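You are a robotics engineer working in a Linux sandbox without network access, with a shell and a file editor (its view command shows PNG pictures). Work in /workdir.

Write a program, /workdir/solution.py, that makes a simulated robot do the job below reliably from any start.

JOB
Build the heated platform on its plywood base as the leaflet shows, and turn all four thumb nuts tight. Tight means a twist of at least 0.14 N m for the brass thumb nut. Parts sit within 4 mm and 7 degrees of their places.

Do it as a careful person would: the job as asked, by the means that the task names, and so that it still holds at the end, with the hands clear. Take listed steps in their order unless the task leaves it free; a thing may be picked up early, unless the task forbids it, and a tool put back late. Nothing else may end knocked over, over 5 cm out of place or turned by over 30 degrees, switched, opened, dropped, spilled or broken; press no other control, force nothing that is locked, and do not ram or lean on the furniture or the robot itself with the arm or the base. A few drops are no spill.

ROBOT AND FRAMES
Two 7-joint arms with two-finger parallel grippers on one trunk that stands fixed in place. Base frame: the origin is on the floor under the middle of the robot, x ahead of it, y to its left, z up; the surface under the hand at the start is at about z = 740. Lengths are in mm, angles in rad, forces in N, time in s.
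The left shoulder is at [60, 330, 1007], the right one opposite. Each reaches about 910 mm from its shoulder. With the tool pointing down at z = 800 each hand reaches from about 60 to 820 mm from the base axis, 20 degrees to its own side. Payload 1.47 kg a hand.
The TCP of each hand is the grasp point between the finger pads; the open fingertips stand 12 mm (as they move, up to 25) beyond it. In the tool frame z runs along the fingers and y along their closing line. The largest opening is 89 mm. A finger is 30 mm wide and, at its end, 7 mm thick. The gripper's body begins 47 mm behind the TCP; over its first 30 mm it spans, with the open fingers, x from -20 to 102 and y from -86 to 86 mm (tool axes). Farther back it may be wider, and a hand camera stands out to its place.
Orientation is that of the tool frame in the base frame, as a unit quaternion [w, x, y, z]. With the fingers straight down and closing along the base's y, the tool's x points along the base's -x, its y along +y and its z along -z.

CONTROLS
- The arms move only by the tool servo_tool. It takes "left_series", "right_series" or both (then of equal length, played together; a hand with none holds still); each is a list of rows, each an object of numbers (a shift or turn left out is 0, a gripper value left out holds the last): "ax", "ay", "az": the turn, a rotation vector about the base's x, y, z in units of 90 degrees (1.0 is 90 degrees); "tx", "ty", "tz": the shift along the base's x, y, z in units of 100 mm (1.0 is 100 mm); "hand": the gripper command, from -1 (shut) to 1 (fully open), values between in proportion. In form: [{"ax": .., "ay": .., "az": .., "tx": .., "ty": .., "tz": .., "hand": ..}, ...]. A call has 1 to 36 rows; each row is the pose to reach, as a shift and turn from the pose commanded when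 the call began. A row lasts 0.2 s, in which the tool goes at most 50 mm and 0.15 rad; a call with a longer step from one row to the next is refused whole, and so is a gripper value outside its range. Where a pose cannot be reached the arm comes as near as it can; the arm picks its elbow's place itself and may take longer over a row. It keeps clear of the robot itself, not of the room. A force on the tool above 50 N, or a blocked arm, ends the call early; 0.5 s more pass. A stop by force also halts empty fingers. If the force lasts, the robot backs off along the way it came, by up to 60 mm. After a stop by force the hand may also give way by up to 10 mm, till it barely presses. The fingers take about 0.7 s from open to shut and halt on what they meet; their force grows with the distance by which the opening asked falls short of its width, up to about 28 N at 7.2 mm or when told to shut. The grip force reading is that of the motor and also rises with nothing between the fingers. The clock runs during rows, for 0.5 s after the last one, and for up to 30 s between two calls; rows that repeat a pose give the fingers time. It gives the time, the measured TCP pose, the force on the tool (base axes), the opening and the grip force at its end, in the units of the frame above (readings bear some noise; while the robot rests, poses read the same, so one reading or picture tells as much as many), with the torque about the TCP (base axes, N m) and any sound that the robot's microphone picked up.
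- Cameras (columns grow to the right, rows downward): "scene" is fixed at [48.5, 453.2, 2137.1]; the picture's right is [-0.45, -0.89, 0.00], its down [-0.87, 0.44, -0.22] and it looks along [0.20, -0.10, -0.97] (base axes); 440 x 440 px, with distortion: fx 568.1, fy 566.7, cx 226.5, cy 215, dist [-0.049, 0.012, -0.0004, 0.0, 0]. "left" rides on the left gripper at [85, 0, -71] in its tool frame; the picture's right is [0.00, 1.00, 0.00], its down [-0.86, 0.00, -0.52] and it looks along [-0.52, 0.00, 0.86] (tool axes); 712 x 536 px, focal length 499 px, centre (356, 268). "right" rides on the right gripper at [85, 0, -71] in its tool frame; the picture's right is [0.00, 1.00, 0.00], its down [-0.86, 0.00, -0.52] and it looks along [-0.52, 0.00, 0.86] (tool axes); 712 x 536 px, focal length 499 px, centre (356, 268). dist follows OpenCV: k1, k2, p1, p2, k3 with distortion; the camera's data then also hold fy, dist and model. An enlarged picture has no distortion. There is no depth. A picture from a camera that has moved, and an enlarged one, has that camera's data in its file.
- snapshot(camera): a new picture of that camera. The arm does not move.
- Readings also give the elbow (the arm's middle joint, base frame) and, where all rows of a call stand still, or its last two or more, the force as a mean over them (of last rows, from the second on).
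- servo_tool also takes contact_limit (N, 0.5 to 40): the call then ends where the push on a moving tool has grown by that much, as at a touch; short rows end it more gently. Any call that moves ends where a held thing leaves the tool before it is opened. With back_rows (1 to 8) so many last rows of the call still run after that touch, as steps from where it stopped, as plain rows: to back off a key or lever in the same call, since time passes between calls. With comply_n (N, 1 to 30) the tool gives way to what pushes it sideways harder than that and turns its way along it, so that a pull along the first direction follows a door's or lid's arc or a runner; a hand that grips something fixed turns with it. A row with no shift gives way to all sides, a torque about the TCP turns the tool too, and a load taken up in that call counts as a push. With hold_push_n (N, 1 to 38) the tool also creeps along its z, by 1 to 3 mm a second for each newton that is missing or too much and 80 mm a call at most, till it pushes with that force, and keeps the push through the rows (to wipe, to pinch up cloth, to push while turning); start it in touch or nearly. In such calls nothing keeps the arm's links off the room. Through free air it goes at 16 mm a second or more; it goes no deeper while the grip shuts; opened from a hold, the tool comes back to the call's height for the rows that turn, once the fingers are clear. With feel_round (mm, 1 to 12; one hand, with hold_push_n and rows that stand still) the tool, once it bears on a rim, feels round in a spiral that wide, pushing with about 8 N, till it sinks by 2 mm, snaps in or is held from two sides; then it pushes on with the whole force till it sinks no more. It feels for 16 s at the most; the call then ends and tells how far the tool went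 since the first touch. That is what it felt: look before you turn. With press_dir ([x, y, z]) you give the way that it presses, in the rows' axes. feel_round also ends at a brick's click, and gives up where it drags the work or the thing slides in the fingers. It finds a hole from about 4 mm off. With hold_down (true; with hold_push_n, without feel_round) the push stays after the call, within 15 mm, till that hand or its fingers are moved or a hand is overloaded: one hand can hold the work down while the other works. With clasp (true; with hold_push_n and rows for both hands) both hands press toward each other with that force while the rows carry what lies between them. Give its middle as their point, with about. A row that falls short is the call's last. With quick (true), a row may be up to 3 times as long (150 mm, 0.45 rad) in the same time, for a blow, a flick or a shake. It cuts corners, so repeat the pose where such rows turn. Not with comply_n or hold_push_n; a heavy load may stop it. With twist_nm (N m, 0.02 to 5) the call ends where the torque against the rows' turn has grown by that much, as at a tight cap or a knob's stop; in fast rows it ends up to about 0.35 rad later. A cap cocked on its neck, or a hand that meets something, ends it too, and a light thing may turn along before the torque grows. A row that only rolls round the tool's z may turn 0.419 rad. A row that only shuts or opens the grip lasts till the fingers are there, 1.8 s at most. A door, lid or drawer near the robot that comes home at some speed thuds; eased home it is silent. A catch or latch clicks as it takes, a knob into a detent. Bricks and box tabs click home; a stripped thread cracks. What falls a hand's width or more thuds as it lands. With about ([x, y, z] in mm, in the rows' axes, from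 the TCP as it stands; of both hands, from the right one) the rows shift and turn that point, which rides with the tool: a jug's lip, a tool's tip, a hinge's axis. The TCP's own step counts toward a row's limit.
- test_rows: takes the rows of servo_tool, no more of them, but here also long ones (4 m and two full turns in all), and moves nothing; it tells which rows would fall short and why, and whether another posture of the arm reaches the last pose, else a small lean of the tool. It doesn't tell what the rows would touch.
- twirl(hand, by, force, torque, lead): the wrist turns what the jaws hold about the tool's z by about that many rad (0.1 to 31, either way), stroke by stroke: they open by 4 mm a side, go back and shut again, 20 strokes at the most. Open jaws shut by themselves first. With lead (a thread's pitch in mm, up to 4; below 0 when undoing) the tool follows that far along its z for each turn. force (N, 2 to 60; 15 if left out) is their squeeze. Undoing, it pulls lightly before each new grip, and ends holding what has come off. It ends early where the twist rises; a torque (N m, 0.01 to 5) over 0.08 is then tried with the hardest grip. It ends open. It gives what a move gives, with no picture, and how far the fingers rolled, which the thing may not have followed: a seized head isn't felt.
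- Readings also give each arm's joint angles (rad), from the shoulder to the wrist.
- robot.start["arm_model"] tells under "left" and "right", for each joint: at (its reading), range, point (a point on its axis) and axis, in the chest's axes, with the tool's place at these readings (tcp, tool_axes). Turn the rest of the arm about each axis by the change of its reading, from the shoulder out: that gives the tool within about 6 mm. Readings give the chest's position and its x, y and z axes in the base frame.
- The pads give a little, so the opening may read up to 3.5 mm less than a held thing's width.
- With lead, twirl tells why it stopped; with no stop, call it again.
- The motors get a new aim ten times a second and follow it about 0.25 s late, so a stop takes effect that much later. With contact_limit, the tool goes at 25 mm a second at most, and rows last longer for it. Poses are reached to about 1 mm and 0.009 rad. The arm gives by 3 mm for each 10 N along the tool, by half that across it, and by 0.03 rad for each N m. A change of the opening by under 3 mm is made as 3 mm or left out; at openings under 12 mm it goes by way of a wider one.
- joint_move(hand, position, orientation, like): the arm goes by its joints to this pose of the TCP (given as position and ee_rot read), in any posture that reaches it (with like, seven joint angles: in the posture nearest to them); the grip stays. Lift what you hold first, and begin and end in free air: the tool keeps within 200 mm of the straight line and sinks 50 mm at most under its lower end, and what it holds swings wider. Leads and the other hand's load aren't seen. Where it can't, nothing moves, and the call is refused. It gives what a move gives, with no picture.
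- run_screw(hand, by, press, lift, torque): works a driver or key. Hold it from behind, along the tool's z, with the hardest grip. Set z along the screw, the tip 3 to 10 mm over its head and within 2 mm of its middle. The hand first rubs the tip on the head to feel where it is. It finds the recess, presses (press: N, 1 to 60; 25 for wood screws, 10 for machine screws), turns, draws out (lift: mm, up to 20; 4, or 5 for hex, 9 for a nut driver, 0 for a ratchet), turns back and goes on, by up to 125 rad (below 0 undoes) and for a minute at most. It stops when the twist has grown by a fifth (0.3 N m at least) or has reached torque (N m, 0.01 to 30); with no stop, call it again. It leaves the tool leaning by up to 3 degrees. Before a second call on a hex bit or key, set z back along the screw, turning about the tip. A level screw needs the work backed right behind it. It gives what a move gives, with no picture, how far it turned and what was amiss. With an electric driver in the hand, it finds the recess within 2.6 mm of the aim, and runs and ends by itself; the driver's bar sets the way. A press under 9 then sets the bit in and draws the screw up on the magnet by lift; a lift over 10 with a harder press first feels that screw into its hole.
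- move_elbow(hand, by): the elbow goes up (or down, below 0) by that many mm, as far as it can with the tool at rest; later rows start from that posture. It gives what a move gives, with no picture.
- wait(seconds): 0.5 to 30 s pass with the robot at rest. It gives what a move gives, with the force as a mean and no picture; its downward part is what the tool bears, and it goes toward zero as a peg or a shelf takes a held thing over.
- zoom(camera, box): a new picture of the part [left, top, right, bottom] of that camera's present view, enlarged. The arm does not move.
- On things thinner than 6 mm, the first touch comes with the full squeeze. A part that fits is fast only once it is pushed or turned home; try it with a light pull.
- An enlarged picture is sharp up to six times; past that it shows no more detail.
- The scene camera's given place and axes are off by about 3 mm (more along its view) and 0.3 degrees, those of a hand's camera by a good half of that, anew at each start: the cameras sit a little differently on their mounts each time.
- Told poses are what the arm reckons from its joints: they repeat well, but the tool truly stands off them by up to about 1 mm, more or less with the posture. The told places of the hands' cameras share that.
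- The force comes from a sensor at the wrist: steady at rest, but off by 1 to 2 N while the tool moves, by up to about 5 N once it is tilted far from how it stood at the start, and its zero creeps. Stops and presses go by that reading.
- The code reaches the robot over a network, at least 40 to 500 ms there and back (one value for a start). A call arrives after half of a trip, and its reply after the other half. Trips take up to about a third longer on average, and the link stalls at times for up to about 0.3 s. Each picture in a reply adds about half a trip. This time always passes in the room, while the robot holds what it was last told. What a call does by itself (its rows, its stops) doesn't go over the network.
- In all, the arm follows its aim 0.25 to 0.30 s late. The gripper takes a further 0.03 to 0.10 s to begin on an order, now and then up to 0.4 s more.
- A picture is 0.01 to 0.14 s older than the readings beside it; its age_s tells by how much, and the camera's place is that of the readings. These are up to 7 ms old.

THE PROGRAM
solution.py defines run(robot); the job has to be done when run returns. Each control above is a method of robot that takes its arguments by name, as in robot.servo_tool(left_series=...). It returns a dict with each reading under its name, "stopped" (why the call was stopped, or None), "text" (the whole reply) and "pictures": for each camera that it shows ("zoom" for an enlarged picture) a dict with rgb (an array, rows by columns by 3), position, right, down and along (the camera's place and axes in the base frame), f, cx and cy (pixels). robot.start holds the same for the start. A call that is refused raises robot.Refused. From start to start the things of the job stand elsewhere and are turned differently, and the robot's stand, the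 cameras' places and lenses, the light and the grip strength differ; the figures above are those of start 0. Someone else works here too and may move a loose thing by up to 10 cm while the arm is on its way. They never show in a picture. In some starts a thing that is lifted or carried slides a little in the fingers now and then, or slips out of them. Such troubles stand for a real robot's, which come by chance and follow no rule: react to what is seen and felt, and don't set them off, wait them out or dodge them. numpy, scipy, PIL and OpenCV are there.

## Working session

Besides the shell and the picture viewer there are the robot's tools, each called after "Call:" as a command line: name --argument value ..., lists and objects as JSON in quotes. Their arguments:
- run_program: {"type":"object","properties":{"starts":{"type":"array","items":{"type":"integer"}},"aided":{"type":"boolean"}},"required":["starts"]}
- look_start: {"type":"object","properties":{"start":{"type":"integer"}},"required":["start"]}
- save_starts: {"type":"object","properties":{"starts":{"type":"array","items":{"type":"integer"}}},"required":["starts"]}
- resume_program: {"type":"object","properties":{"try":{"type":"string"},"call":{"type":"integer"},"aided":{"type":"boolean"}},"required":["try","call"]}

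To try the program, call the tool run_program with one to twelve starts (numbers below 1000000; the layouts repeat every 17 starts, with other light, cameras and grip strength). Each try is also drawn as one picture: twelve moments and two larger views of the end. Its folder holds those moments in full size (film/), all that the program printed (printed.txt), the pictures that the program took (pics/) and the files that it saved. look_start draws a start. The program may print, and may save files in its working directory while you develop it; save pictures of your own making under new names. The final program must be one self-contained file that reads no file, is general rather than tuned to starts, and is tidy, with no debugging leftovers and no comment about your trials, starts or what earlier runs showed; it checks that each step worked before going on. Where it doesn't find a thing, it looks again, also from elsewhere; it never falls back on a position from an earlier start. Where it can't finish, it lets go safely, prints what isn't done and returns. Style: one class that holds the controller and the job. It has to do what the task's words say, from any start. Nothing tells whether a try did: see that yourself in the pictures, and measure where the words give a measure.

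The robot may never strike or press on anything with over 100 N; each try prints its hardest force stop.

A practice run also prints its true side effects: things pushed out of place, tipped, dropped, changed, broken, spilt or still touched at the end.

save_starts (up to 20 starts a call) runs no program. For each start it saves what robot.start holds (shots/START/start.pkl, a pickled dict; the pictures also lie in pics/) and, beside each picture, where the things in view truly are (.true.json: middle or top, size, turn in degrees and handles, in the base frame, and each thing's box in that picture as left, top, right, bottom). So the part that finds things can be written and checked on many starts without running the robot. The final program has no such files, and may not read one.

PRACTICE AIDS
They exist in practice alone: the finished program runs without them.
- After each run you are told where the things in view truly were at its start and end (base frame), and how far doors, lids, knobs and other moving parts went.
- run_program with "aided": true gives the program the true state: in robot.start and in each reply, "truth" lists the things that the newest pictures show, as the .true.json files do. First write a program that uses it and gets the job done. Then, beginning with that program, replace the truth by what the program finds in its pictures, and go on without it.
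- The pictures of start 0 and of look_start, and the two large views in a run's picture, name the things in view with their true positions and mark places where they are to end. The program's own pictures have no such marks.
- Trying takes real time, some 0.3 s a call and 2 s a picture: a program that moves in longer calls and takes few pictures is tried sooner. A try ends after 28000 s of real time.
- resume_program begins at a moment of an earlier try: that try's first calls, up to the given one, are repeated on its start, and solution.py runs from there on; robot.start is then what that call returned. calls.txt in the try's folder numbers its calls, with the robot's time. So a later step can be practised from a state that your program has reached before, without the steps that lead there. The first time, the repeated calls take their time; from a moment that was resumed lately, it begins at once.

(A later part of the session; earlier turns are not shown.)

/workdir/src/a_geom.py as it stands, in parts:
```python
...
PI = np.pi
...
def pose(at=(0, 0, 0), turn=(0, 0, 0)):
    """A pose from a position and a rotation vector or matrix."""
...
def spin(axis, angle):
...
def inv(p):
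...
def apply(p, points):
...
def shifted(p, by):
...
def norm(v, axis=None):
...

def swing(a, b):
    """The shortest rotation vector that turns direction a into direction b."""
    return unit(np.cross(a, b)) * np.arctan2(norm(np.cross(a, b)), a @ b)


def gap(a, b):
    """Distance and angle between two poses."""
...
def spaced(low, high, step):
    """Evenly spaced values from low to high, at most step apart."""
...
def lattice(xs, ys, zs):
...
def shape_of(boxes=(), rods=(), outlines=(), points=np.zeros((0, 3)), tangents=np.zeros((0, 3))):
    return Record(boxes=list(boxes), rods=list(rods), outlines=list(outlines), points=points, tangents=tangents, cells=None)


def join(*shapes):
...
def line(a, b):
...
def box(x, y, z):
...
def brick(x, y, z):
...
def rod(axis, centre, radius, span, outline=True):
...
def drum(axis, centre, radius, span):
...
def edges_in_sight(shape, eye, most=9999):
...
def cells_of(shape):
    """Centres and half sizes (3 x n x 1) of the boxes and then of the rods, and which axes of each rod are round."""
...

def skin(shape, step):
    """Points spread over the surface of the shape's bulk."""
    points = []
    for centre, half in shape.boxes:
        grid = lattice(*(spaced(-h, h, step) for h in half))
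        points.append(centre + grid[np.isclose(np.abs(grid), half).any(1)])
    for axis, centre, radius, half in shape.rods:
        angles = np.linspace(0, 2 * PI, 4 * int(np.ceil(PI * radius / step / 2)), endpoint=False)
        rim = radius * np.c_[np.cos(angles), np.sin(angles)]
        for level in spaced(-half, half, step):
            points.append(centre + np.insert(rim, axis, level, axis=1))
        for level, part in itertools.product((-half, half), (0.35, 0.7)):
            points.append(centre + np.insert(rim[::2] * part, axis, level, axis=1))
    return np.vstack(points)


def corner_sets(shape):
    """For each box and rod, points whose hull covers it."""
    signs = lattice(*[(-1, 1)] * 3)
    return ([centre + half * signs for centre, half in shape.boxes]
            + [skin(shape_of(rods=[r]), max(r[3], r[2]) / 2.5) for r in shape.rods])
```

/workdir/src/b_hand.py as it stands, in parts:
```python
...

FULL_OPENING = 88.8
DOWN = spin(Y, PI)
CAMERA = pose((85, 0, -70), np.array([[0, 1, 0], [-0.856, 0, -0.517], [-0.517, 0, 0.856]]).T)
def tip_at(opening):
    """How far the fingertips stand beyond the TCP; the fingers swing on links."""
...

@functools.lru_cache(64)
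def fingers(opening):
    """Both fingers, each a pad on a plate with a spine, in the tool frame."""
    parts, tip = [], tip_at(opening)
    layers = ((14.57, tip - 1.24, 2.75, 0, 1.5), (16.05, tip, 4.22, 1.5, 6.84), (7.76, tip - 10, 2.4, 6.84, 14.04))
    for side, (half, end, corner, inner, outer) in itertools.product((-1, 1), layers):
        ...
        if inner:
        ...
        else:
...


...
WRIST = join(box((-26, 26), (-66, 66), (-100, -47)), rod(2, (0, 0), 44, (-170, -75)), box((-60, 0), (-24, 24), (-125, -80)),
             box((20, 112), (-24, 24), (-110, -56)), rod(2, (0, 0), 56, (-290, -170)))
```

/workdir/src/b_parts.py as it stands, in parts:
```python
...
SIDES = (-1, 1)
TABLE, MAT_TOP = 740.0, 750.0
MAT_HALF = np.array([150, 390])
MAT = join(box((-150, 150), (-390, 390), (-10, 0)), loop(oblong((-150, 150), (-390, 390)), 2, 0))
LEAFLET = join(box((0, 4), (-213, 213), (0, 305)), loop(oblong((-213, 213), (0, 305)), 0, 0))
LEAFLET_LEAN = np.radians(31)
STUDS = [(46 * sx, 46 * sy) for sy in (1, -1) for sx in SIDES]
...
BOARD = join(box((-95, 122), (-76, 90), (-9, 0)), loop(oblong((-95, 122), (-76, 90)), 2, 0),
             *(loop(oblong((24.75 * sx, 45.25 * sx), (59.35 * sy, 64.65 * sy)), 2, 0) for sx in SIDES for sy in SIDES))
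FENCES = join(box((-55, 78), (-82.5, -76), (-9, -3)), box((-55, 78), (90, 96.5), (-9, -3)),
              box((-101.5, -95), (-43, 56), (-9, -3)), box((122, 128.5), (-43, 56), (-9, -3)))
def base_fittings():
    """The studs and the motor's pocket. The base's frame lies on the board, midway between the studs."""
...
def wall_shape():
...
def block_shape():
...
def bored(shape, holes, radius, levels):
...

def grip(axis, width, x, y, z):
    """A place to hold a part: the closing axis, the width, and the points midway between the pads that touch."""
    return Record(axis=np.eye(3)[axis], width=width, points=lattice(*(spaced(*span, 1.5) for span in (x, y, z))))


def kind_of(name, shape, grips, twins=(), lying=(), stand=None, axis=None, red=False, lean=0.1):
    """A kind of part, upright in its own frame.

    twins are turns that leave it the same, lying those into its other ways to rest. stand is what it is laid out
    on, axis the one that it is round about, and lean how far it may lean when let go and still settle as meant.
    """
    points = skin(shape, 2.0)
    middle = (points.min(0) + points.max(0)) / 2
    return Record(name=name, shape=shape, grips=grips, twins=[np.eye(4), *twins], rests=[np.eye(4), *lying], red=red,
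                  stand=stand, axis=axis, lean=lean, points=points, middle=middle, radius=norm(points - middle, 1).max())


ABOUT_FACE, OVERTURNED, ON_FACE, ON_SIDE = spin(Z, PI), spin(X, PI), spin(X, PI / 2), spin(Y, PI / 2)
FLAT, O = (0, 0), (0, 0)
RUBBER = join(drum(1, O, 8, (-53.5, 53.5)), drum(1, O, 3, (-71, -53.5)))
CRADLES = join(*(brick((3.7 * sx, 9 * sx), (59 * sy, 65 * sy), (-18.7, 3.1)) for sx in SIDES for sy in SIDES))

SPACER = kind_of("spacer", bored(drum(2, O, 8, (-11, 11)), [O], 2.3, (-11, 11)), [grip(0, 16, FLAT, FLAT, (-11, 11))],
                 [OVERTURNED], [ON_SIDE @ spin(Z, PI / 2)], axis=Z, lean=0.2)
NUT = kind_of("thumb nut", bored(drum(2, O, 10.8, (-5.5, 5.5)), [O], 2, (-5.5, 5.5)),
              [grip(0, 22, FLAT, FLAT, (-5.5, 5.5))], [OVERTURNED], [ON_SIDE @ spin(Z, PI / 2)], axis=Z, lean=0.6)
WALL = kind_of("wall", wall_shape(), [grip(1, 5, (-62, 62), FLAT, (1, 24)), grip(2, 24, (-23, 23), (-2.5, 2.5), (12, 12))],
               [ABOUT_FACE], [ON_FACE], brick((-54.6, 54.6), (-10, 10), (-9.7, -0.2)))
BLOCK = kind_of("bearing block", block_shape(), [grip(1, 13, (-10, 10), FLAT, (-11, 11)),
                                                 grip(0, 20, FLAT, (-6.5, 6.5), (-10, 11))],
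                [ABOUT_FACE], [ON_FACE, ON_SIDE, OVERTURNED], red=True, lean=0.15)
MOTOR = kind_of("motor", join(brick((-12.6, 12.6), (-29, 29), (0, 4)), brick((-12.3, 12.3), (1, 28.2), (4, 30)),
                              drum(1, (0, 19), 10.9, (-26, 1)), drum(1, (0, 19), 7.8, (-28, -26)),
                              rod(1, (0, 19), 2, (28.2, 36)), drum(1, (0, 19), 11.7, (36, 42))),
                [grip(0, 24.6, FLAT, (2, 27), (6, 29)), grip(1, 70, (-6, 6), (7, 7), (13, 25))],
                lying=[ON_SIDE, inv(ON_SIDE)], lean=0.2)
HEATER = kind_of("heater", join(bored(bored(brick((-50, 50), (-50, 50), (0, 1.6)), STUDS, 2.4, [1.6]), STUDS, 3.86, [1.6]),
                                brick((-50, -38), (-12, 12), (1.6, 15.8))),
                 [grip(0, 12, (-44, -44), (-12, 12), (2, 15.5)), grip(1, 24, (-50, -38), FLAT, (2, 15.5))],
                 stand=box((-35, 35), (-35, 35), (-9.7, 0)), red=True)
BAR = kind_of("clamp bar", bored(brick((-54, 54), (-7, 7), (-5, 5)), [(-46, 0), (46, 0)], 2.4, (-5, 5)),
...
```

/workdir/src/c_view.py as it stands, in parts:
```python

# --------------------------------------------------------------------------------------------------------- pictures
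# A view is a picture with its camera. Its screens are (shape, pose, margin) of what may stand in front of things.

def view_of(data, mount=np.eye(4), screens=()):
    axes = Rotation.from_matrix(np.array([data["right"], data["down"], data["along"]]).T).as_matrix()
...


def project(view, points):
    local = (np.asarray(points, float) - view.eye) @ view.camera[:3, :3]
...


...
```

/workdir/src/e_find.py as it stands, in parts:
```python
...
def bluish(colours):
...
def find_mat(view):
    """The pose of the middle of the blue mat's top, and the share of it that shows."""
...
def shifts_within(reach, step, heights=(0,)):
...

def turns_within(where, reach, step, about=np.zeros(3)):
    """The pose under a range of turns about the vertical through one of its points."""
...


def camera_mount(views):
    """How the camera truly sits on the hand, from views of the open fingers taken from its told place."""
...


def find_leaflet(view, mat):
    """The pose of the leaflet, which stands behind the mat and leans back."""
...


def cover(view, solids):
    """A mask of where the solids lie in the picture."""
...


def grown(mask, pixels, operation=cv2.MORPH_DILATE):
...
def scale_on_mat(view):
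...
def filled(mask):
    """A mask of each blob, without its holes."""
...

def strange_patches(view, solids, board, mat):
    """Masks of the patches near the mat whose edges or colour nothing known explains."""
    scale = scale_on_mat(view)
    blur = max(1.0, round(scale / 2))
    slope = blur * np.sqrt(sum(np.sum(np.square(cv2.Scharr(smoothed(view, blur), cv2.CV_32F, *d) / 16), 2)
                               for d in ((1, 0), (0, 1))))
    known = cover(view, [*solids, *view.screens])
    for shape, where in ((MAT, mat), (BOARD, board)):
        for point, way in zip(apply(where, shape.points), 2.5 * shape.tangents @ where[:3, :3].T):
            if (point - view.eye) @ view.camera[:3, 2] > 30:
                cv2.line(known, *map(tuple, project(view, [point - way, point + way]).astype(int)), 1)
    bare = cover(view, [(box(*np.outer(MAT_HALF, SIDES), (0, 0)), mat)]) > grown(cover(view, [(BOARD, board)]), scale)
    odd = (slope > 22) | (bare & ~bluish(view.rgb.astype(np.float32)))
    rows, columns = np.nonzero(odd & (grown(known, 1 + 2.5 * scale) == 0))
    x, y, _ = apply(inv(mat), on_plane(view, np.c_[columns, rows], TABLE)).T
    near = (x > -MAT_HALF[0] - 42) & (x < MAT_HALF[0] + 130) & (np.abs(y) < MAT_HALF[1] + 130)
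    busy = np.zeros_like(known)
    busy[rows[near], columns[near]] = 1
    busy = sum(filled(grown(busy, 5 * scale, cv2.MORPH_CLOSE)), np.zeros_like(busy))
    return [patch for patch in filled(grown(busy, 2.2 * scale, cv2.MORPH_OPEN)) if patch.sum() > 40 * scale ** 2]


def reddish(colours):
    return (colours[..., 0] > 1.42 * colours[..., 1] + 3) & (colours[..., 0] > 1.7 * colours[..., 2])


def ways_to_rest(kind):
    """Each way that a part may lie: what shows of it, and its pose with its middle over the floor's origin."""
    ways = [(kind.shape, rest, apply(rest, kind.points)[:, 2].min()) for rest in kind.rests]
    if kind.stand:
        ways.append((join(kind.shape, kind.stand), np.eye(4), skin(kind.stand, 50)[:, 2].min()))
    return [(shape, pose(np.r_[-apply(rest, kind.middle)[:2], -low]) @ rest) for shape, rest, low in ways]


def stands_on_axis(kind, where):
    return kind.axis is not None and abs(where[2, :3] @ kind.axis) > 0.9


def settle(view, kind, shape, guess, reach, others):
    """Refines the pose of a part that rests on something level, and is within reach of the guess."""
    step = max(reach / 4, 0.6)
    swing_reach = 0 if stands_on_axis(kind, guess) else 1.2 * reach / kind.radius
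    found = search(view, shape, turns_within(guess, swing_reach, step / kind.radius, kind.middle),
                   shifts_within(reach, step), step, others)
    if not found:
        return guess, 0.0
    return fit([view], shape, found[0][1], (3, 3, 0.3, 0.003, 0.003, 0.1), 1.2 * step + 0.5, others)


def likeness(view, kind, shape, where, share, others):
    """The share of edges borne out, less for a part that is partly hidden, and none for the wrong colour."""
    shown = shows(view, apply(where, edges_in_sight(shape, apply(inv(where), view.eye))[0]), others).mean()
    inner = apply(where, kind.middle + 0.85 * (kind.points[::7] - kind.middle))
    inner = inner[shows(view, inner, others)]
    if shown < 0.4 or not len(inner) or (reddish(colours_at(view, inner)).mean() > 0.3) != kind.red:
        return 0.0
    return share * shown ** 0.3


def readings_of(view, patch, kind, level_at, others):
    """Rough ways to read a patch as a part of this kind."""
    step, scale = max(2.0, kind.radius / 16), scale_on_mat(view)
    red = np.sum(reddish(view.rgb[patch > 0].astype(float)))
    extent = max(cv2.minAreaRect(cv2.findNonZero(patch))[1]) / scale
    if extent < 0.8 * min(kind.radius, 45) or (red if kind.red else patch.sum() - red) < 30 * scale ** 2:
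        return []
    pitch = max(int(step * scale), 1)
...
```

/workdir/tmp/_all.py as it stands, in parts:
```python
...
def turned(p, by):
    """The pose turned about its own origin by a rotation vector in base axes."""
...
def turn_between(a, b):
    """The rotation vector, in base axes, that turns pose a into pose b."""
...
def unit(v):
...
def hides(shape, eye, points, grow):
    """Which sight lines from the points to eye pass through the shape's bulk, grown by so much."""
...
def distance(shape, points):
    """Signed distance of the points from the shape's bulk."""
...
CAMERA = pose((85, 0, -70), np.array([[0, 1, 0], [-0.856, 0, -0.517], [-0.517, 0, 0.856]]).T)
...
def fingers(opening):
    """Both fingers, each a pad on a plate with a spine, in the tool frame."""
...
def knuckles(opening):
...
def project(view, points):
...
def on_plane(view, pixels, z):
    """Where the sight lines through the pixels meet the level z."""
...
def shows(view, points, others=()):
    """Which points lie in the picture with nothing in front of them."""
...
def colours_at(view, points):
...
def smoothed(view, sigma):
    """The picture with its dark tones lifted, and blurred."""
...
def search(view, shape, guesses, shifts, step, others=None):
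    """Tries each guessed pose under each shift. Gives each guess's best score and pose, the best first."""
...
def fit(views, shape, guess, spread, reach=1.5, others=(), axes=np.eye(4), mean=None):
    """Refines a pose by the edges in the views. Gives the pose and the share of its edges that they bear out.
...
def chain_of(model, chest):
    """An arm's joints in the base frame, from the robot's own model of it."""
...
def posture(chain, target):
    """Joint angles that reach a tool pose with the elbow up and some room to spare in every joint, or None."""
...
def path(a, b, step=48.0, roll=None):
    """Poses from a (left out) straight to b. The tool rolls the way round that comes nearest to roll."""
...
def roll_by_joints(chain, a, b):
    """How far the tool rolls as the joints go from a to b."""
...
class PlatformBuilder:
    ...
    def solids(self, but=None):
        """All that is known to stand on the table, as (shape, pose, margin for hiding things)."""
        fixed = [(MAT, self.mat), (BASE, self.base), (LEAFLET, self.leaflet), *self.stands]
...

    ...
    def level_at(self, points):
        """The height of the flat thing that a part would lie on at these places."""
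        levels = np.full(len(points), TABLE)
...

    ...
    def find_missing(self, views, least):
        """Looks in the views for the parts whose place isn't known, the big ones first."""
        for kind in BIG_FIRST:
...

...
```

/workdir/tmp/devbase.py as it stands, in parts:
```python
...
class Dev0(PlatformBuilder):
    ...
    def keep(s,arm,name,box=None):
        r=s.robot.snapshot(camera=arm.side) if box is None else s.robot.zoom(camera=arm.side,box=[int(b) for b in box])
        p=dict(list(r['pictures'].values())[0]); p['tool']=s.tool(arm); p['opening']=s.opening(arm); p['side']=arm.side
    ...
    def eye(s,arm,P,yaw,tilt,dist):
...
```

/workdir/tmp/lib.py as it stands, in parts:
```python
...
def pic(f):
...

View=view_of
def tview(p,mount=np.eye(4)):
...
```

View /workdir/tmp/a.png

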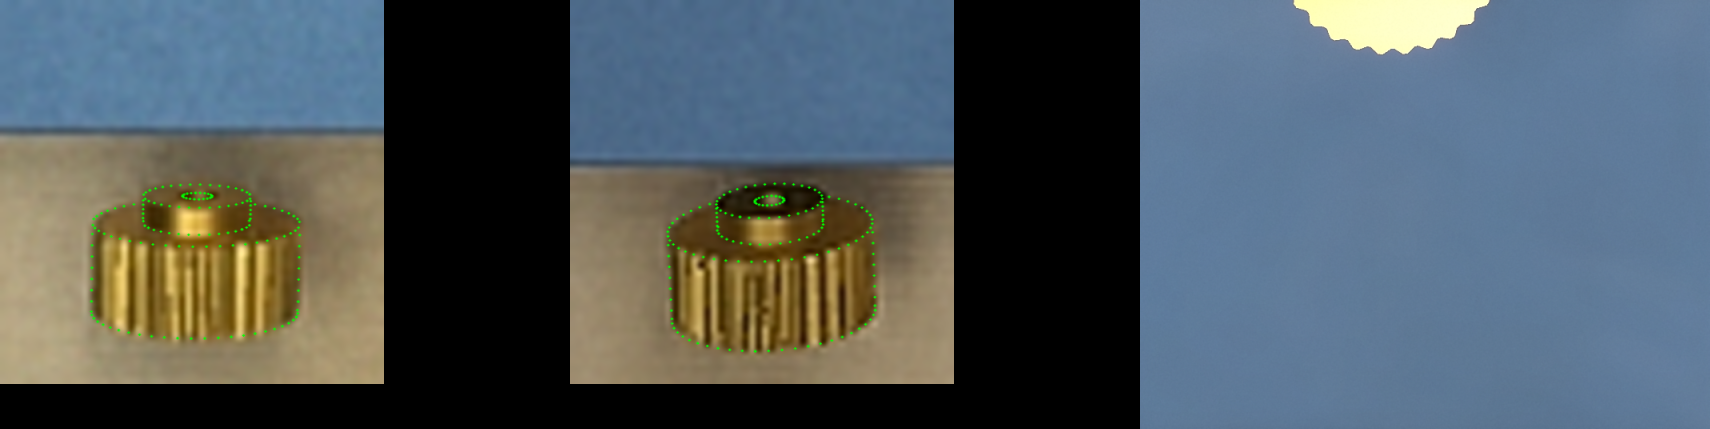

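```bash
cd /workdir
python3 - <<'E'
p='src/b_parts.py'; s=open(p).read()
a=s.index("def grip(axis"); 
s=s[:a]+'''def grip(axis, width, x, y, z):
    """A place to hold a part: the closing axis, the width, and the points midway between the pads that touch."""
    return Record(axis=AXES[axis], width=width, points=lattice(*(spaced(*span, 1.5) for span in (x, y, z))))


def kind_of(name, shape, grips, entry, twins=(), lying=(), stand=None, axis=None, red=False):
    """A kind of part, upright in its own frame.

    entry is how far above its seat it first meets the rest of the work. twins are turns that leave it the same, lying
    those into its other ways to rest. stand is what it is laid out on, and axis the one that it is round about.
    """
    points = skin(shape, 2.0)
    middle = (points.min(0) + points.max(0)) / 2
    return Record(name=name, shape=shape, grips=grips, entry=entry, twins=[np.eye(4), *twins], rests=[np.eye(4), *lying],
                  stand=stand, axis=axis, red=red, points=points, middle=middle, radius=norm(points - middle, 1).max())


ABOUT_FACE, OVERTURNED, ON_FACE, ON_SIDE = spin(Z, PI), spin(X, PI), spin(X, PI / 2), spin(Y, PI / 2)
FLAT, O = (0, 0), (0, 0)
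RUBBER = join(drum(1, O, 8, (-53.5, 53.5)), drum(1, O, 3, (-71, -53.5)))
CRADLES = join(*(brick((3.7 * sx, 9 * sx), (59 * sy, 65 * sy), (-18.7, 3.1)) for sx in SIDES for sy in SIDES))

SPACER = kind_of("spacer", bored(drum(2, O, 8, (-11, 11)), [O], 2.3, (-11, 11)),
                 [grip(0, 16, FLAT, FLAT, (-11, 11)), grip(2, 22, (-5.6, 5.6), (-5.6, 5.6), FLAT)], 45,
                 [OVERTURNED], [ON_FACE], axis=Z)
NUT = kind_of("thumb nut", bored(join(drum(2, O, 10.8, (-5, 5)), drum(2, O, 5.5, (-8, -5))), [O], 1.9, (-8, 5)),
              [grip(0, 22, FLAT, FLAT, (-5, 5)), grip(2, 13, (-3.9, 3.9), (-3.9, 3.9), (-1.5, -1.5))], 11.4,
              lying=[ON_FACE, OVERTURNED], axis=Z)
WALL = kind_of("wall", wall_shape(), [grip(1, 5, (-62, 62), FLAT, (1, 24)), grip(2, 24, (-23, 23), (-2.5, 2.5), (12, 12))],
               8.5, [ABOUT_FACE], [ON_FACE], brick((-54.6, 54.6), (-10, 10), (-9.7, -0.2)))
BLOCK = kind_of("bearing block", block_shape(),
                [grip(1, 13, (-10, 10), FLAT, (-11, 11)), grip(0, 20, FLAT, (-6.5, 6.5), (-10, 11))], 20.4,
                [ABOUT_FACE], [ON_FACE, ON_SIDE, OVERTURNED], red=True)
MOTOR = kind_of("motor", join(brick((-12.6, 12.6), (-29, 29), (0, 4)), brick((-12.3, 12.3), (1, 28.2), (4, 30)),
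                              drum(1, (0, 19), 10.9, (-26, 1)), drum(1, (0, 19), 7.8, (-28, -26)),
                              rod(1, (0, 19), 2, (28.2, 36)), drum(1, (0, 19), 11.7, (36, 42))),
                [grip(0, 24.6, FLAT, (2, 27), (6, 29)), grip(1, 70, (-6, 6), (7, 7), (13, 25))], 5,
                lying=[ON_SIDE, inv(ON_SIDE)])
HEATER = kind_of("heater", join(bored(bored(brick((-50, 50), (-50, 50), (0, 1.6)), STUDS, 2.4, [1.6]), STUDS, 3.86, [1.6]),
                                brick((-50, -38), (-12, 12), (1.6, 15.8))),
                 [grip(0, 12, (-44, -44), (-12, 12), (2, 15.5)), grip(1, 24, (-50, -38), FLAT, (2, 15.5))], 23,
                 stand=box((-35, 35), (-35, 35), (-9.7, 0)), red=True)
BAR = kind_of("clamp bar", bored(brick((-54, 54), (-7, 7), (-5, 5)), [(-46, 0), (46, 0)], 2.4, (-5, 5)),
              [grip(1, 14, (-54, 54), FLAT, (-5, 5)), grip(2, 10, (-54, 54), (-7, 7), FLAT)], 21.4,
              [ABOUT_FACE, OVERTURNED, ABOUT_FACE @ OVERTURNED], [ON_FACE])
GEARED = kind_of("geared roller", join(RUBBER, rod(1, O, 3, (53.5, 74)), drum(1, O, 17, (74, 80))),
                 [grip(0, 16, FLAT, (-50, 50), FLAT)], 11, stand=CRADLES, axis=Y, red=True)
IDLER = kind_of("idler roller", join(RUBBER, drum(1, O, 3, (53.5, 71))), [grip(0, 16, FLAT, (-50, 50), FLAT)], 11,
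                [ABOUT_FACE], stand=CRADLES, axis=Y, red=True)
GEARED.rests = [spin(X, 0.07)]
FITTINGS = base_fittings()
BASE = join(BOARD, FITTINGS, FENCES)

# The leaflet's steps: each kind with its seats in the base's frame.
STEPS = [(SPACER, [(*stud, 11) for stud in STUDS]), (WALL, [(0, 62, 0), (0, -62, 0)]),
         (BLOCK, [(72 * sx, 62 * sy, 14.6) for sy in (1, -1) for sx in SIDES]), (MOTOR, [(101.6, 38, 0)]),
         (HEATER, [(0, 0, 22)]), (BAR, [(0, 46, 28.6), (0, -46, 28.6)]), (NUT, [(*stud, 41.6) for stud in STUDS]),
         (GEARED, [(72, 0, 17.6)]), (IDLER, [(-72, 0, 17.6)])]
BIG_FIRST = [HEATER, WALL, GEARED, IDLER, BAR, MOTOR, BLOCK, NUT, SPACER]
'''
open(p,'w').write(s)

p='src/a_geom.py'; s=open(p).read()
s=s.replace('''def swing(a, b):''','''def turned_about(p, point, by):
    """The pose turned about a point by a rotation vector, both in base axes."""
    return pose(point, by) @ shifted(p, -point)


def swing(a, b):''')
s=s.replace('''    return Record(boxes=list(boxes), rods=list(rods), outlines=list(outlines), points=points, tangents=tangents, cells=None)''','''    return Record(boxes=list(boxes), rods=list(rods), outlines=list(outlines), points=points, tangents=tangents,
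                  cells=None, skins={})''')
old=s[s.index("def skin(shape"):s.index("def corner_sets")]
new='''def skin(shape, step):
    """Points spread over the surface of the shape's bulk."""
    if step not in shape.skins:
        points = []
        for centre, half in shape.boxes:
            grid = lattice(*(spaced(-h, h, step) for h in half))
            points.append(centre + grid[np.isclose(np.abs(grid), half).any(1)])
        for axis, centre, radius, half in shape.rods:
            angles = np.linspace(0, 2 * PI, 4 * int(np.ceil(PI * radius / step / 2)), endpoint=False)
            rim = radius * np.c_[np.cos(angles), np.sin(angles)]
            for level in spaced(-half, half, step):
                points.append(centre + np.insert(rim, axis, level, axis=1))
            for level, part in itertools.product((-half, half), (0.35, 0.7)):
                points.append(centre + np.insert(rim[::2] * part, axis, level, axis=1))
        shape.skins[step] = np.vstack(points)
    return shape.skins[step]


def extent_of(shape):
    """The corners of the box round the shape's bulk."""
    *_, centre, half = cells_of(shape)
    return centre.T + half.T * lattice(*[(-1, 1)] * 3)


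'''
s=s.replace(old,new)
open(p,'w').write(s)

p='src/e_find.py'; s=open(p).read()
old=s[s.index("def turns_within"):s.index("def camera_mount")]
new='''def turns_within(where, reach, step, about=np.zeros(3), axis=Z):
    """The pose under a range of turns about an axis through one of its points."""
    return [turned_about(where, apply(where, about), axis * angle) for angle in spaced(-reach, reach, step)]


'''
s=s.replace(old,new)
s=s.replace('''def cover(view''','''def find_base(view, mat):
    """The rough pose of the plywood base, which lies about the middle of the mat."""
    return search(view, BASE, turns_within(mat @ pose((0, 0, 9)), PI, 0.04), shifts_within(70, 5), 5)[0][1]


def cover(view''')
old=s[s.index("def strange_patches"):s.index("def reddish")]
new='''def strange_patches(view, solids, board, mat):
    """Masks of the patches near the mat whose edges or colour nothing known explains."""
    scale = scale_on_mat(view)
    blur = max(1.0, round(scale / 2))
    slope = blur * np.sqrt(sum(np.sum(np.square(cv2.Scharr(smoothed(view, blur), cv2.CV_32F, *d) / 16), 2)
                               for d in ((1, 0), (0, 1))))
    steps = cover(view, [(MAT, mat)]), cover(view, [(BOARD, board)])
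    bare = grown(cover(view, [(box(*np.outer(MAT_HALF, SIDES), (0, 0)), mat)]), 1.5 * scale, cv2.MORPH_ERODE)
    odd = (slope > 22) | ((bare > grown(steps[1], 2 * scale)) & ~bluish(view.rgb.astype(np.float32)))
    rows, columns = np.nonzero(odd & (grown(cover(view, [*solids, *view.screens]), 1 + 2.5 * scale) == 0))
    x, y, _ = apply(inv(mat), on_plane(view, np.c_[columns, rows], TABLE)).T
    near = (x > -MAT_HALF[0] - 42) & (x < MAT_HALF[0] + 130) & (np.abs(y) < MAT_HALF[1] + 130)
    busy = np.zeros_like(bare)
    busy[rows[near], columns[near]] = 1
    rims = grown(outlines(view, [(MAT, mat), (BOARD, board)]), 1 + 2 * scale)
    busy &= 1 - rims | grown(grown(busy & 1 - rims, 0.5 * scale, cv2.MORPH_OPEN), 7 * scale)
    busy = sum(filled(grown(busy, 5 * scale, cv2.MORPH_CLOSE)), np.zeros_like(busy))
    return [patch for patch in filled(grown(busy, 2.7 * scale, cv2.MORPH_OPEN)) if patch.sum() > 40 * scale ** 2]


'''
new=new.replace("    steps = cover(view, [(MAT, mat)]), cover(view, [(BOARD, board)])\n","").replace("grown(steps[1], 2 * scale)","grown(cover(view, [(BOARD, board)]), 2 * scale)")
new='''def outlines(view, solids):
    """A mask of the solids' edges."""
    mask = np.zeros(view.rgb.shape[:2], np.uint8)
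    for shape, where in solids:
        for point, way in zip(apply(where, shape.points), 2.5 * shape.tangents @ where[:3, :3].T):
            if (point - view.eye) @ view.camera[:3, 2] > 30:
                cv2.line(mask, *map(tuple, project(view, [point - way, point + way]).astype(int)), 1)
    return mask


'''+new
s=s.replace(old,new)
old=s[s.index("def ways_to_rest"):]
new='''def ways_to_rest(kind):
    """Each way that a part may lie, the usual one first: what shows of it, and its pose over the floor's origin."""
    ways = [(kind.shape, rest, apply(rest, kind.points)[:, 2].min()) for rest in kind.rests]
    if kind.stand:
        ways.insert(0, (join(kind.shape, kind.stand), np.eye(4), extent_of(kind.stand)[:, 2].min()))
    return [(shape, pose(np.r_[-apply(rest, kind.middle)[:2], -low]) @ rest) for shape, rest, low in ways]


def stands_on_axis(kind, where):
    return kind.axis is not None and abs(where[2, :3] @ kind.axis) > 0.9


def settle(views, kind, shape, guess, reach, others):
    """Refines the pose of a part that keeps its height and tilt, and is within reach of the guess."""
    step = max(reach / 4, 0.6)
    swing_reach = 0 if stands_on_axis(kind, guess) else min(1.2 * reach / kind.radius, 0.5)
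    found = search(views[0], shape, turns_within(guess, swing_reach, step / kind.radius, kind.middle),
                   shifts_within(reach, step), step, others)
    if not found:
        return guess, 0.0
    return fit(views, shape, found[0][1], (3, 3, 0.5, 0.004, 0.004, 0.1), 1.2 * step + 0.5, others)


def settle_leaning(views, kind, guess, others):
    """Refines the pose of a part that may lean on something."""
    most = min(0.42, 9 / kind.radius)
    leans = [np.zeros(3)] + [most * apply(spin(Z, angle), X) for angle in np.arange(8) * PI / 4]
    guesses = [shifted(turned_about(guess, apply(guess, kind.middle), lean), Z * rise)
               for lean in leans for rise in (-4, 0, 4)]
    found = [fit(views, kind.shape, where, (3, 3, 3, 0.15, 0.15, 0.15), 2.5, others)
             for _, where in search(views[0], kind.shape, guesses, shifts_within(5, 1), 1, others)[:4]]
    return max(found, key=lambda f: f[1], default=(guess, 0.0))


def likeness(view, kind, shape, where, share, others):
    """The share of edges borne out, less for a part that is partly hidden, and none for the wrong colour."""
    shown = shows(view, apply(where, edges_in_sight(shape, apply(inv(where), view.eye))[0]), others).mean()
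    inner = apply(where, kind.middle + 0.85 * (kind.points[::7] - kind.middle))
    inner = inner[shows(view, inner, others)]
    if shown < 0.4 or not len(inner) or (reddish(colours_at(view, inner)).mean() > 0.3) != kind.red:
        return 0.0
    return share * shown ** 0.3


def readings_of(view, patch, kind, ways, level_at, others):
    """Rough ways to read a patch as a part of this kind."""
    step, scale = max(2.0, kind.radius / 16), scale_on_mat(view)
    red = np.sum(reddish(view.rgb[patch > 0].astype(float)))
    extent = max(cv2.minAreaRect(cv2.findNonZero(patch))[1]) / scale
    if extent < 0.8 * min(kind.radius, 60) or (red if kind.red else patch.sum() - red) < 30 * scale ** 2:
        return []
    pitch = max(int(step * scale), 1)
    cells = np.argwhere(grown(patch, 5 * scale)[::pitch, ::pitch])[:, ::-1] * pitch
    found = []
    for level, (shape, rest) in itertools.product(np.unique(level_at(on_plane(view, cells, MAT_TOP + 5))), ways):
        places = on_plane(view, cells, level + apply(rest, kind.middle)[2]) * [1, 1, 0]
        places = places[np.any([level_at(places + by) == level for by in shifts_within(3, 6)], 0)]
        if len(places):
            guess = shifted(rest, places.mean(0) + level * Z)
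            alike = any(gap(ABOUT_FACE @ rest, rest @ twin)[1] < 0.1 for twin in kind.twins)
            reach = 0 if stands_on_axis(kind, guess) else PI / 2 if alike else PI
            guesses = turns_within(guess, reach, 1.6 * step / kind.radius, kind.middle)
            found += [Record(score=score, view=view, shape=shape, pose=where, reach=1.3 * step, others=others)
                      for score, where in search(view, shape, guesses, places - places.mean(0), step)[:2]]
    return sorted(found, key=lambda r: -r.score)[:6]
'''
s=s.replace(old,new)
open(p,'w').write(s)
E
cat > src/e_plan.py <<'E'


# ---------------------------------------------------------------------------------------------------- planning grasps
# A hold is a frame on a part, with z along the fingers and y along their closing line. The TCP lies in its x-z plane,
# at a sideways offset and a depth. A crowd is the points of all that a hand must keep clear of, each with a margin.

def spun(kind, where):
    """The pose, and for a round part also its turns about its axis, beginning with one whose x axis lies level."""
    if kind.axis is None:
        return [where]
    level = np.arctan2(-where[2, 0], where[2, :3] @ np.cross(kind.axis, X))
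    return [where @ spin(kind.axis, level + k * PI / 12) for k in range(24)]


def equals(kind, where):
    """All the poses in which a part is as good as in this one."""
    return [other for twin in kind.twins for other in spun(kind, where @ twin)]


def quarter_turns(kind, where):
    """How many quarter turns a part lies from upright."""
    return round(np.arccos(np.clip(max(p[2, 2] for p in equals(kind, where)), -1, 1)) / (PI / 2))


def misfit(kind, where, seat):
    """How far a part is from its seat: a shift and an angle."""
    def angle(p):
        return gap(p, seat)[1] if kind.axis is None else norm(swing(p[:3, :3] @ kind.axis, seat[:3, :3] @ kind.axis))
    return where[:3, 3] - seat[:3, 3], min(angle(where @ twin) for twin in kind.twins)


def holds_on(kind):
    holds = []
    for place, side, k in itertools.product(kind.grips, SIDES, range(24)):
        if kind.axis is not None and (k if place.axis @ kind.axis else side < 0):
            continue
        across, along = side * place.axis, X if place.axis @ Z else -Z
        frame = pose(place.points.mean(0), np.c_[np.cross(across, along), across, along]) @ spin(Y, k * PI / 12)
        points = apply(inv(frame), place.points[::1 + len(place.points) // 400 * 2])
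        count = int((np.abs(points[:, 0]).max() + 10) / 3)
        holds.append(Record(frame=frame, width=place.width, points=points, offsets=3.0 * np.arange(-count, count + 1),
                            middle=apply(inv(frame), kind.middle)))
    return holds


def hand_room(points, margins, width, opening, offsets):
    """For each sideways offset, how deep the hand may go, closing from opening to width, before it meets a point."""
    x, y, z = points[:, 0], np.abs(points[:, 1]), points[:, 2]
    tip, out = max(tip_at(width), tip_at(opening)), opening / 2
    blocks = [(-16.05, 16.05, width / 2, out + 6.84, tip, 4.2), (-7.8, 7.8, width / 2, out + 14.1, tip - 10, 2.4),
              (-11, 11, width / 2, out + 29, tip - 35, 0)]
    blocks += [(c[0] - h[0] - 4, c[0] + h[0] + 4, 0, h[1] + 4, c[2] + h[2] + 4, 4)
               for c, h in zip(*(values[..., 0].T for values in cells_of(WRIST)[:2]))]
    room = np.full(len(offsets), 99.0)
    for low, high, inner, outer, front, corner in blocks:
        beside = np.maximum(np.maximum(inner - y, y - outer), 0)
        near = (beside <= margins) & (z < front + 10) & (x > low + offsets[0] - 5) & (x < high + offsets[-1] + 5)
        if near.any():
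            radius, aside = corner + np.sqrt(margins[near] ** 2 - beside[near] ** 2), x[near] - offsets[:, None]
            bulge = radius ** 2 - np.maximum(np.maximum(low + corner - aside, aside - high + corner), 0) ** 2
            room = np.minimum(room, np.where(bulge < 0, 99, z[near] - front + corner - np.sqrt(np.abs(bulge))).min(1))
    return room


def own_room(kind, hold, opening):
    """How deep the part itself lets the hand go, and no deeper than is of use."""
    points = apply(inv(hold.frame), kind.points)
    points[np.abs(points[:, 1]) < hold.width / 2 + 0.6, 1] = 0
    useful = min(hold.points[:, 2].min() + 16, hold.points[:, 2].max() + 6) - pad_end(hold.width)
    return np.minimum(useful, hand_room(points, np.full(len(points), 1.0), hold.width, opening, hold.offsets))


def hold_costs(hold, depths):
    """For each sideways offset, how poorly the pads hold the part at that depth."""
    x, z = hold.points[:, 0] - hold.offsets[:, None], hold.points[:, 2]
    bite = np.clip(np.minimum(PAD_HALF - np.abs(x), depths[:, None] + pad_end(hold.width) - z), 0, 5) + 1e-9
    weights = bite / bite.sum(1, keepdims=True)
    mid_x, mid_z = np.sum(weights * x, 1), np.sum(weights * z, 1)
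    spread = np.sqrt(np.sum(weights * ((x - mid_x[:, None]) ** 2 + (z - mid_z[:, None]) ** 2), 1)) + 1e-9
    lever = np.abs(hold.middle[0] - hold.offsets - mid_x)
    costs = 5 / bite.max(1) + 4 / np.minimum(spread, 5) + np.abs(mid_x) / 8 + lever / 15
    return np.where((bite.max(1) < 2.5) | (spread < 1), np.inf, costs)


def stances(hold, places, most_tilt, deepest, opening):
    """The ways to have a hand on the hold, with the part in one of the places."""
    found = []
    for place in places:
        frame = place.pose @ hold.frame
        tilt = np.arccos(np.clip(-frame[2, 2], -1, 1))
        if tilt <= most_tilt:
            room = hand_room(apply(inv(frame), place.crowd.points), place.crowd.margins, hold.width, opening, hold.offsets)
            depths = np.minimum(deepest, room)
            found.append(Record(place=place, frame=frame, depths=depths, costs=hold_costs(hold, depths), joints={},
                                cost=place.cost + 3 * tilt ** 2))
    return [stance for stance in found if np.isfinite(stance.costs).any()]


def best_grasp(kind, picks, goals, most_tilt, play, arms, effort):
    """The best way for one of the arms to take the part from one of the picks to one of the goals, or None.

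    play is how much wider than the part the hand opens at each end, and effort rates an arm's two postures.
    """
    options = []
    for hold in holds_on(kind):
        if all(max(-(p.pose[2, :3] @ hold.frame[:3, 2]) for p in places) >= np.cos(most)
               for places, most in ((picks, STEEPEST), (goals, most_tilt))):
            openings = [float(np.clip(hold.width + more, 13, FULL_OPENING)) for more in play]
            deepest = own_room(kind, hold, max(openings))
            if most_tilt < 0.1:
                deepest[hold.offsets != 0] = -99
            ends = stances(hold, goals, most_tilt, deepest, openings[1])
            for start, end in itertools.product(ends and stances(hold, picks, STEEPEST, deepest, openings[0]), ends):
                costs = np.maximum(start.costs, end.costs)
                options.append((costs.min() + start.cost + end.cost, costs.argmin(), hold, start, end, openings))
    best = Record(cost=np.inf, arm=None)
    for cost, k, hold, start, end, openings in sorted(options, key=lambda o: o[0]):
        if cost >= best.cost:
            break
        tcp = pose((hold.offsets[k], 0, min(start.depths[k], end.depths[k])))
        for arm in arms:
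            postures = []
            for stance in (start, end):
                if (arm.side, k) not in stance.joints and all(p is not None for p in postures):
                    stance.joints[arm.side, k] = posture(arm.chain, stance.frame @ tcp)
                postures.append(stance.joints.get((arm.side, k)))
            if all(p is not None for p in postures) and cost + effort(arm, *postures) < best.cost:
                best = Record(cost=cost + effort(arm, *postures), arm=arm, pose=start.place.pose, goal=end.place.pose,
                              tool=hold.frame @ tcp, width=hold.width, openings=openings)
    return best if best.arm else None
E
python3 - <<'E'
p='/workdir/src/b_hand.py'; s=open(p).read()
s=s.replace("FULL_OPENING = 88.8\n","FULL_OPENING, PAD_HALF = 88.8, 14.57\nSTEEPEST = np.radians(63)\n")
s=s.replace("@functools.lru_cache(64)\ndef fingers","def pad_end(opening):\n    return tip_at(opening) - 1.24\n\n\n@functools.lru_cache(64)\ndef fingers")
s=s.replace("((14.57, tip - 1.24, 2.75","((PAD_HALF, pad_end(opening), 2.75")
open(p,'w').write(s)
E
```

```text
(no output)
```

```bash
cd /workdir && python3 - <<'E'
p='src/e_plan.py'; s=open(p).read()
old=s[s.index("def misfit"):s.index("def holds_on")]
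new='''def aligned(kind, where, seat):
    """Of the poses that are as good as the seat, the one that is turned least from where."""
    options = [seat @ twin for twin in kind.twins]
    if kind.axis is not None:
        options = [pose(p[:3, 3], turned(where, swing(where[:3, :3] @ kind.axis, p[:3, :3] @ kind.axis))[:3, :3])
                   for p in options]
    return min(options, key=lambda p: gap(where, p)[1])


'''
s=s.replace(old,new); open(p,'w').write(s)
E
cat > src/f_arm.py <<'E'


# ---------------------------------------------------------------------------------------------------------- the job

CRUISE = 818.0    # the height that a travelling hand and its load keep above
STANDOFF = 40.0   # how far back from a grasp the hand takes its close look
STATIONS = (-280, 350, 135, -80)   # places along the mat from which it is surveyed


class PlatformBuilder:
    """The controller and the job. A step that fails raises RuntimeError, and is then tried afresh."""

    def __init__(self, robot):
        self.robot = robot
        self.readings = dict(robot.start)
        chest = pose(self.readings["chest position"], np.array(self.readings["chest axes"]).T)
        self.arms = []
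        for side, outward in (("left", 1), ("right", -1)):
            chain = chain_of(robot.start["arm_model"][side], chest)
            rest = pose((chain.points[0][0] + 200, chain.points[0][1] + 250 * outward, 1000), Z * outward * 0.9) @ DOWN
            self.arms.append(Record(side=side, chain=chain, rest=rest, mount=np.eye(4), held=None, hold=None))
            self.take_aim(self.arms[-1])
        self.mat = self.base = self.leaflet = None
        self.things, self.stands, self.ghosts = [], [], []

    # ------------------------------------------------------------------------------------------------------ readings

    def call(self, control, **arguments):
        reply = getattr(self.robot, control)(**arguments)
        self.readings.update(reply)
        return reply

    def reading(self, arm, name):
        return np.array(self.readings[f"{arm.side}_{name}"], float)

    def tool(self, arm):
        turn = Rotation.from_quat(np.roll(self.reading(arm, "ee_rot"), -1)).as_matrix()
        return pose(self.reading(arm, "position"), turn)

    def opening(self, arm):
        return float(self.reading(arm, "opening"))

    def look(self, arm, points=None):
        """A view from the hand's camera, enlarged to the points if any are given."""
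        if points is None:
            reply = self.call("snapshot", camera=arm.side)
        else:
            whole = view_of(self.robot.start["pictures"][arm.side])
            whole.camera = self.tool(arm) @ CAMERA @ arm.mount
            whole.eye = whole.camera[:3, 3]
            pixels = np.clip(project(whole, points), 0, whole.size)
            half = np.clip(np.max(np.ptp(pixels, axis=0) / whole.size), 1 / 6, 1) * whole.size / 2
            middle = np.clip((pixels.min(0) + pixels.max(0)) / 2, half, whole.size - half)
            reply = self.call("zoom", camera=arm.side, box=[int(v) for v in np.r_[middle - half, middle + half].round()])
        view, opening = view_of(next(iter(reply["pictures"].values()))), round(self.opening(arm) * 2) / 2
        view.tool = pose(self.reading(arm, "position"), view.camera[:3, :3] @ CAMERA[:3, :3].T)
        view.screens = [(fingers(opening), view.tool, 0.4), (knuckles(opening), view.tool, 0)]
        return mounted(view, arm.mount)

    # -------------------------------------------------------------------------------------------------------- motion

    def take_aim(self, arm):
        """After a move that ended by itself, the commanded pose is known only from where the tool stands."""
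        arm.aim, arm.doubt = self.tool(arm), 1.0

    def trim_aim(self, arm):
        """Each landing in free air tells a little more about the commanded pose."""
        tool, arm.doubt = self.tool(arm), arm.doubt / (1 + arm.doubt) + 0.02
        arm.aim = turned(shifted(arm.aim, arm.doubt * (tool - arm.aim)[:3, 3]), arm.doubt * turn_between(arm.aim, tool))

    def play(self, arm, poses, width=None, **options):
        """Runs the poses as rows. Gives why the arm stopped early, or None."""
        stopped = None
        while poses and not stopped:
            count = next((k for k, p in enumerate(poses[:36]) if gap(arm.aim, p)[1] > 2.9), 36)
            rows = []
            for p in poses[:count]:
                steps = np.r_[(p[:3, 3] - arm.aim[:3, 3]) / 100, turn_between(arm.aim, p) / (PI / 2)]
                rows.append(dict(zip(("tx", "ty", "tz", "ax", "ay", "az"), map(float, steps))))
                if width is not None:
                    rows[-1]["hand"] = float(np.clip(2 * width / FULL_OPENING - 1, -1, 1))
            stopped = self.call("servo_tool", **{f"{arm.side}_series": rows}, **options)["stopped"]
            arm.aim, poses = poses[:count][-1], poses[count:]
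        if stopped or "hold_push_n" in options:
            self.take_aim(arm)
        self.check_load(arm)
        return stopped

    def check_load(self, arm):
        if arm.held and self.opening(arm) < 2:
            self.forget(arm.held, self.reading(arm, "position"))
            arm.held = None
            raise RuntimeError("it slipped out of the fingers")

    def move(self, arm, *targets, step=45.0, **options):
        """Goes straight from target to target. Gives why the arm stopped early, or None."""
        poses = [arm.aim]
        for target in targets:
            poses += path(poses[-1], target, step)
        return self.play(arm, poses[1:], **options)

    def grip(self, arm, width):
        self.play(arm, [arm.aim], width)

    def bulk(self, arm):
        """Points round the hand and its load, in the tool's frame."""
        load = [apply(arm.hold, extent_of(arm.held.kind.shape))] if arm.held else []
        return np.vstack([extent_of(fingers(20)), skin(WRIST, 30), *load])

    def raised(self, arm, tool):
        return shifted(tool, Z * max(0, CRUISE - apply(tool, self.bulk(arm))[:, 2].min()))

    def route(self, arm, start, end, roll):
        """Poses across the mat. Near the leaflet, the hand turns over the mat's middle."""
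        poses = path(start, end, roll=roll)
        if any(distance(LEAFLET, apply(inv(self.leaflet) @ p, self.bulk(arm))).min() < 25 for p in poses[:-1]):
            middle = apply(self.mat, apply(inv(self.mat), (start + end)[:3, 3] / 2) * [0, 1, 1])
            before, after = pose(middle, start[:3, :3]), pose(middle, end[:3, :3])
            poses = path(start, before) + path(before, after, roll=roll) + path(after, end)
        return [self.raised(arm, p) for p in poses]

    def travel(self, arm, target, width=None):
        """Goes up, across and down to the target."""
        for other in self.arms:
            if other is not arm and target is not arm.rest:
                self.park(other)
        joints = posture(arm.chain, target)
        roll = None if joints is None else roll_by_joints(arm.chain, self.reading(arm, "joint angles"), joints)
        start, end = self.raised(arm, arm.aim), self.raised(arm, target)
        stopped = self.play(arm, path(arm.aim, start) + self.route(arm, start, end, roll) + path(end, target), width)
        if not stopped and joints is not None and not self.arrived(arm, target):
            self.take_aim(arm)
            self.move(arm, shifted(self.raised(arm, arm.aim), 70 * Z))
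            above = shifted(end, 70 * Z)
            self.call("joint_move", hand=arm.side, position=above[:3, 3].tolist(), like=joints.tolist(),
                      orientation=np.roll(Rotation.from_matrix(above[:3, :3]).as_quat(), 1).tolist())
            self.take_aim(arm)
            stopped = self.move(arm, target)
        if stopped or not self.arrived(arm, target):
            self.take_aim(arm)
            raise RuntimeError(f"the {arm.side} hand did not get there")
        self.trim_aim(arm)

    def arrived(self, arm, target):
        shift, turn = gap(self.tool(arm), target)
        return shift < 6 and turn < 0.06

    def park(self, arm):
        if not self.arrived(arm, arm.rest):
            self.travel(arm, arm.rest)

    def look_down(self, arms, place, headings):
        """Takes a camera, with the fingers wide open, to a place in the mat's frame. Gives the arm, or None."""
        options = []
        for arm, heading, tilt in itertools.product(arms, headings, (0.35, 0.15)):
            tool = pose(turn=self.mat[:3, :3]) @ spin(Z, heading) @ spin(Y, tilt) @ DOWN
            tool = shifted(tool, apply(self.mat, place) - (tool @ CAMERA)[:3, 3])
            joints = posture(arm.chain, tool)
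            if joints is not None:
                options.append((self.effort(arm, joints) - 5 * tilt, arm, tool))
        if not options:
            return None
        _, arm, tool = min(options, key=lambda option: option[0])
        self.travel(arm, tool, FULL_OPENING)
        return arm

    def effort(self, arm, *postures):
        """A cost for going through the postures, and for being near the joints' limits in them."""
        steps = np.abs(np.diff([self.reading(arm, "joint angles"), *postures], axis=0)).max(1).sum()
        room = np.minimum(postures - arm.chain.limits[0], arm.chain.limits[1] - postures)
        stretch = np.maximum(1.0 - np.array(postures)[:, 3], 0).sum()
        return 0.15 * steps + np.maximum(0.5 - room, 0).sum() + stretch + 0.7 * self.arrived(arm, arm.rest)
E
cat > src/g_world.py <<'E'

    # ------------------------------------------------------------------------------------------ what lies on the table

    def solids(self, but=None):
        """All that is known to stand on the table, as (shape, pose, margin for hiding things)."""
        fixed = [(MAT, self.mat), (BASE, self.base), (LEAFLET, self.leaflet), *self.stands]
        held = [but] + [arm.held for arm in self.arms]
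        parts = [(thing.kind.shape, thing.pose) for thing in self.things if all(thing is not h for h in held)]
        return [(shape, where, -0.7) for shape, where in fixed + parts]

    def solids_near(self, point, reach, but=None):
        return [solid for solid in self.solids(but) if distance(solid[0], apply(inv(solid[1]), [point]))[0] < reach]

    def level_at(self, points):
        """The height of the flat thing that a part would lie on at these places."""
        levels = np.full(len(points), TABLE)
        for shape, where, _ in self.solids():
            if any(shape is flat for flat in (MAT, BASE, HEATER.shape)):
                centre, half = shape.boxes[0]
                inside = np.all(np.abs(apply(inv(where), points) - centre)[:, :2] < half[:2], 1)
                levels[inside] = apply(where, centre + half * Z)[2]
        return levels

    def overlap(self, points, but=None):
        """How deep the points reach into anything."""
        near = self.solids_near(points.mean(0), norm(points - points.mean(0), 1).max(), but)
        return max([-distance(shape, apply(inv(where), points)).min() for shape, where, _ in near], default=-9.0)

    def loose(self, kind=None):
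        return [thing for thing in self.things if thing.seat is None and (kind is None or thing.kind is kind)]

    def missing(self, kind):
        return sum(len(seats) for k, seats in STEPS if k is kind) - sum(thing.kind is kind for thing in self.things)

    def forget(self, thing, near):
        """Drops a part from the map; the search for it will begin near this place."""
        self.things = [other for other in self.things if other is not thing]
        self.last_seen = near

    def move_base(self, where):
        for thing in self.things:
            if thing.seat is not None:
                thing.pose = where @ inv(self.base) @ thing.pose
        self.base = where

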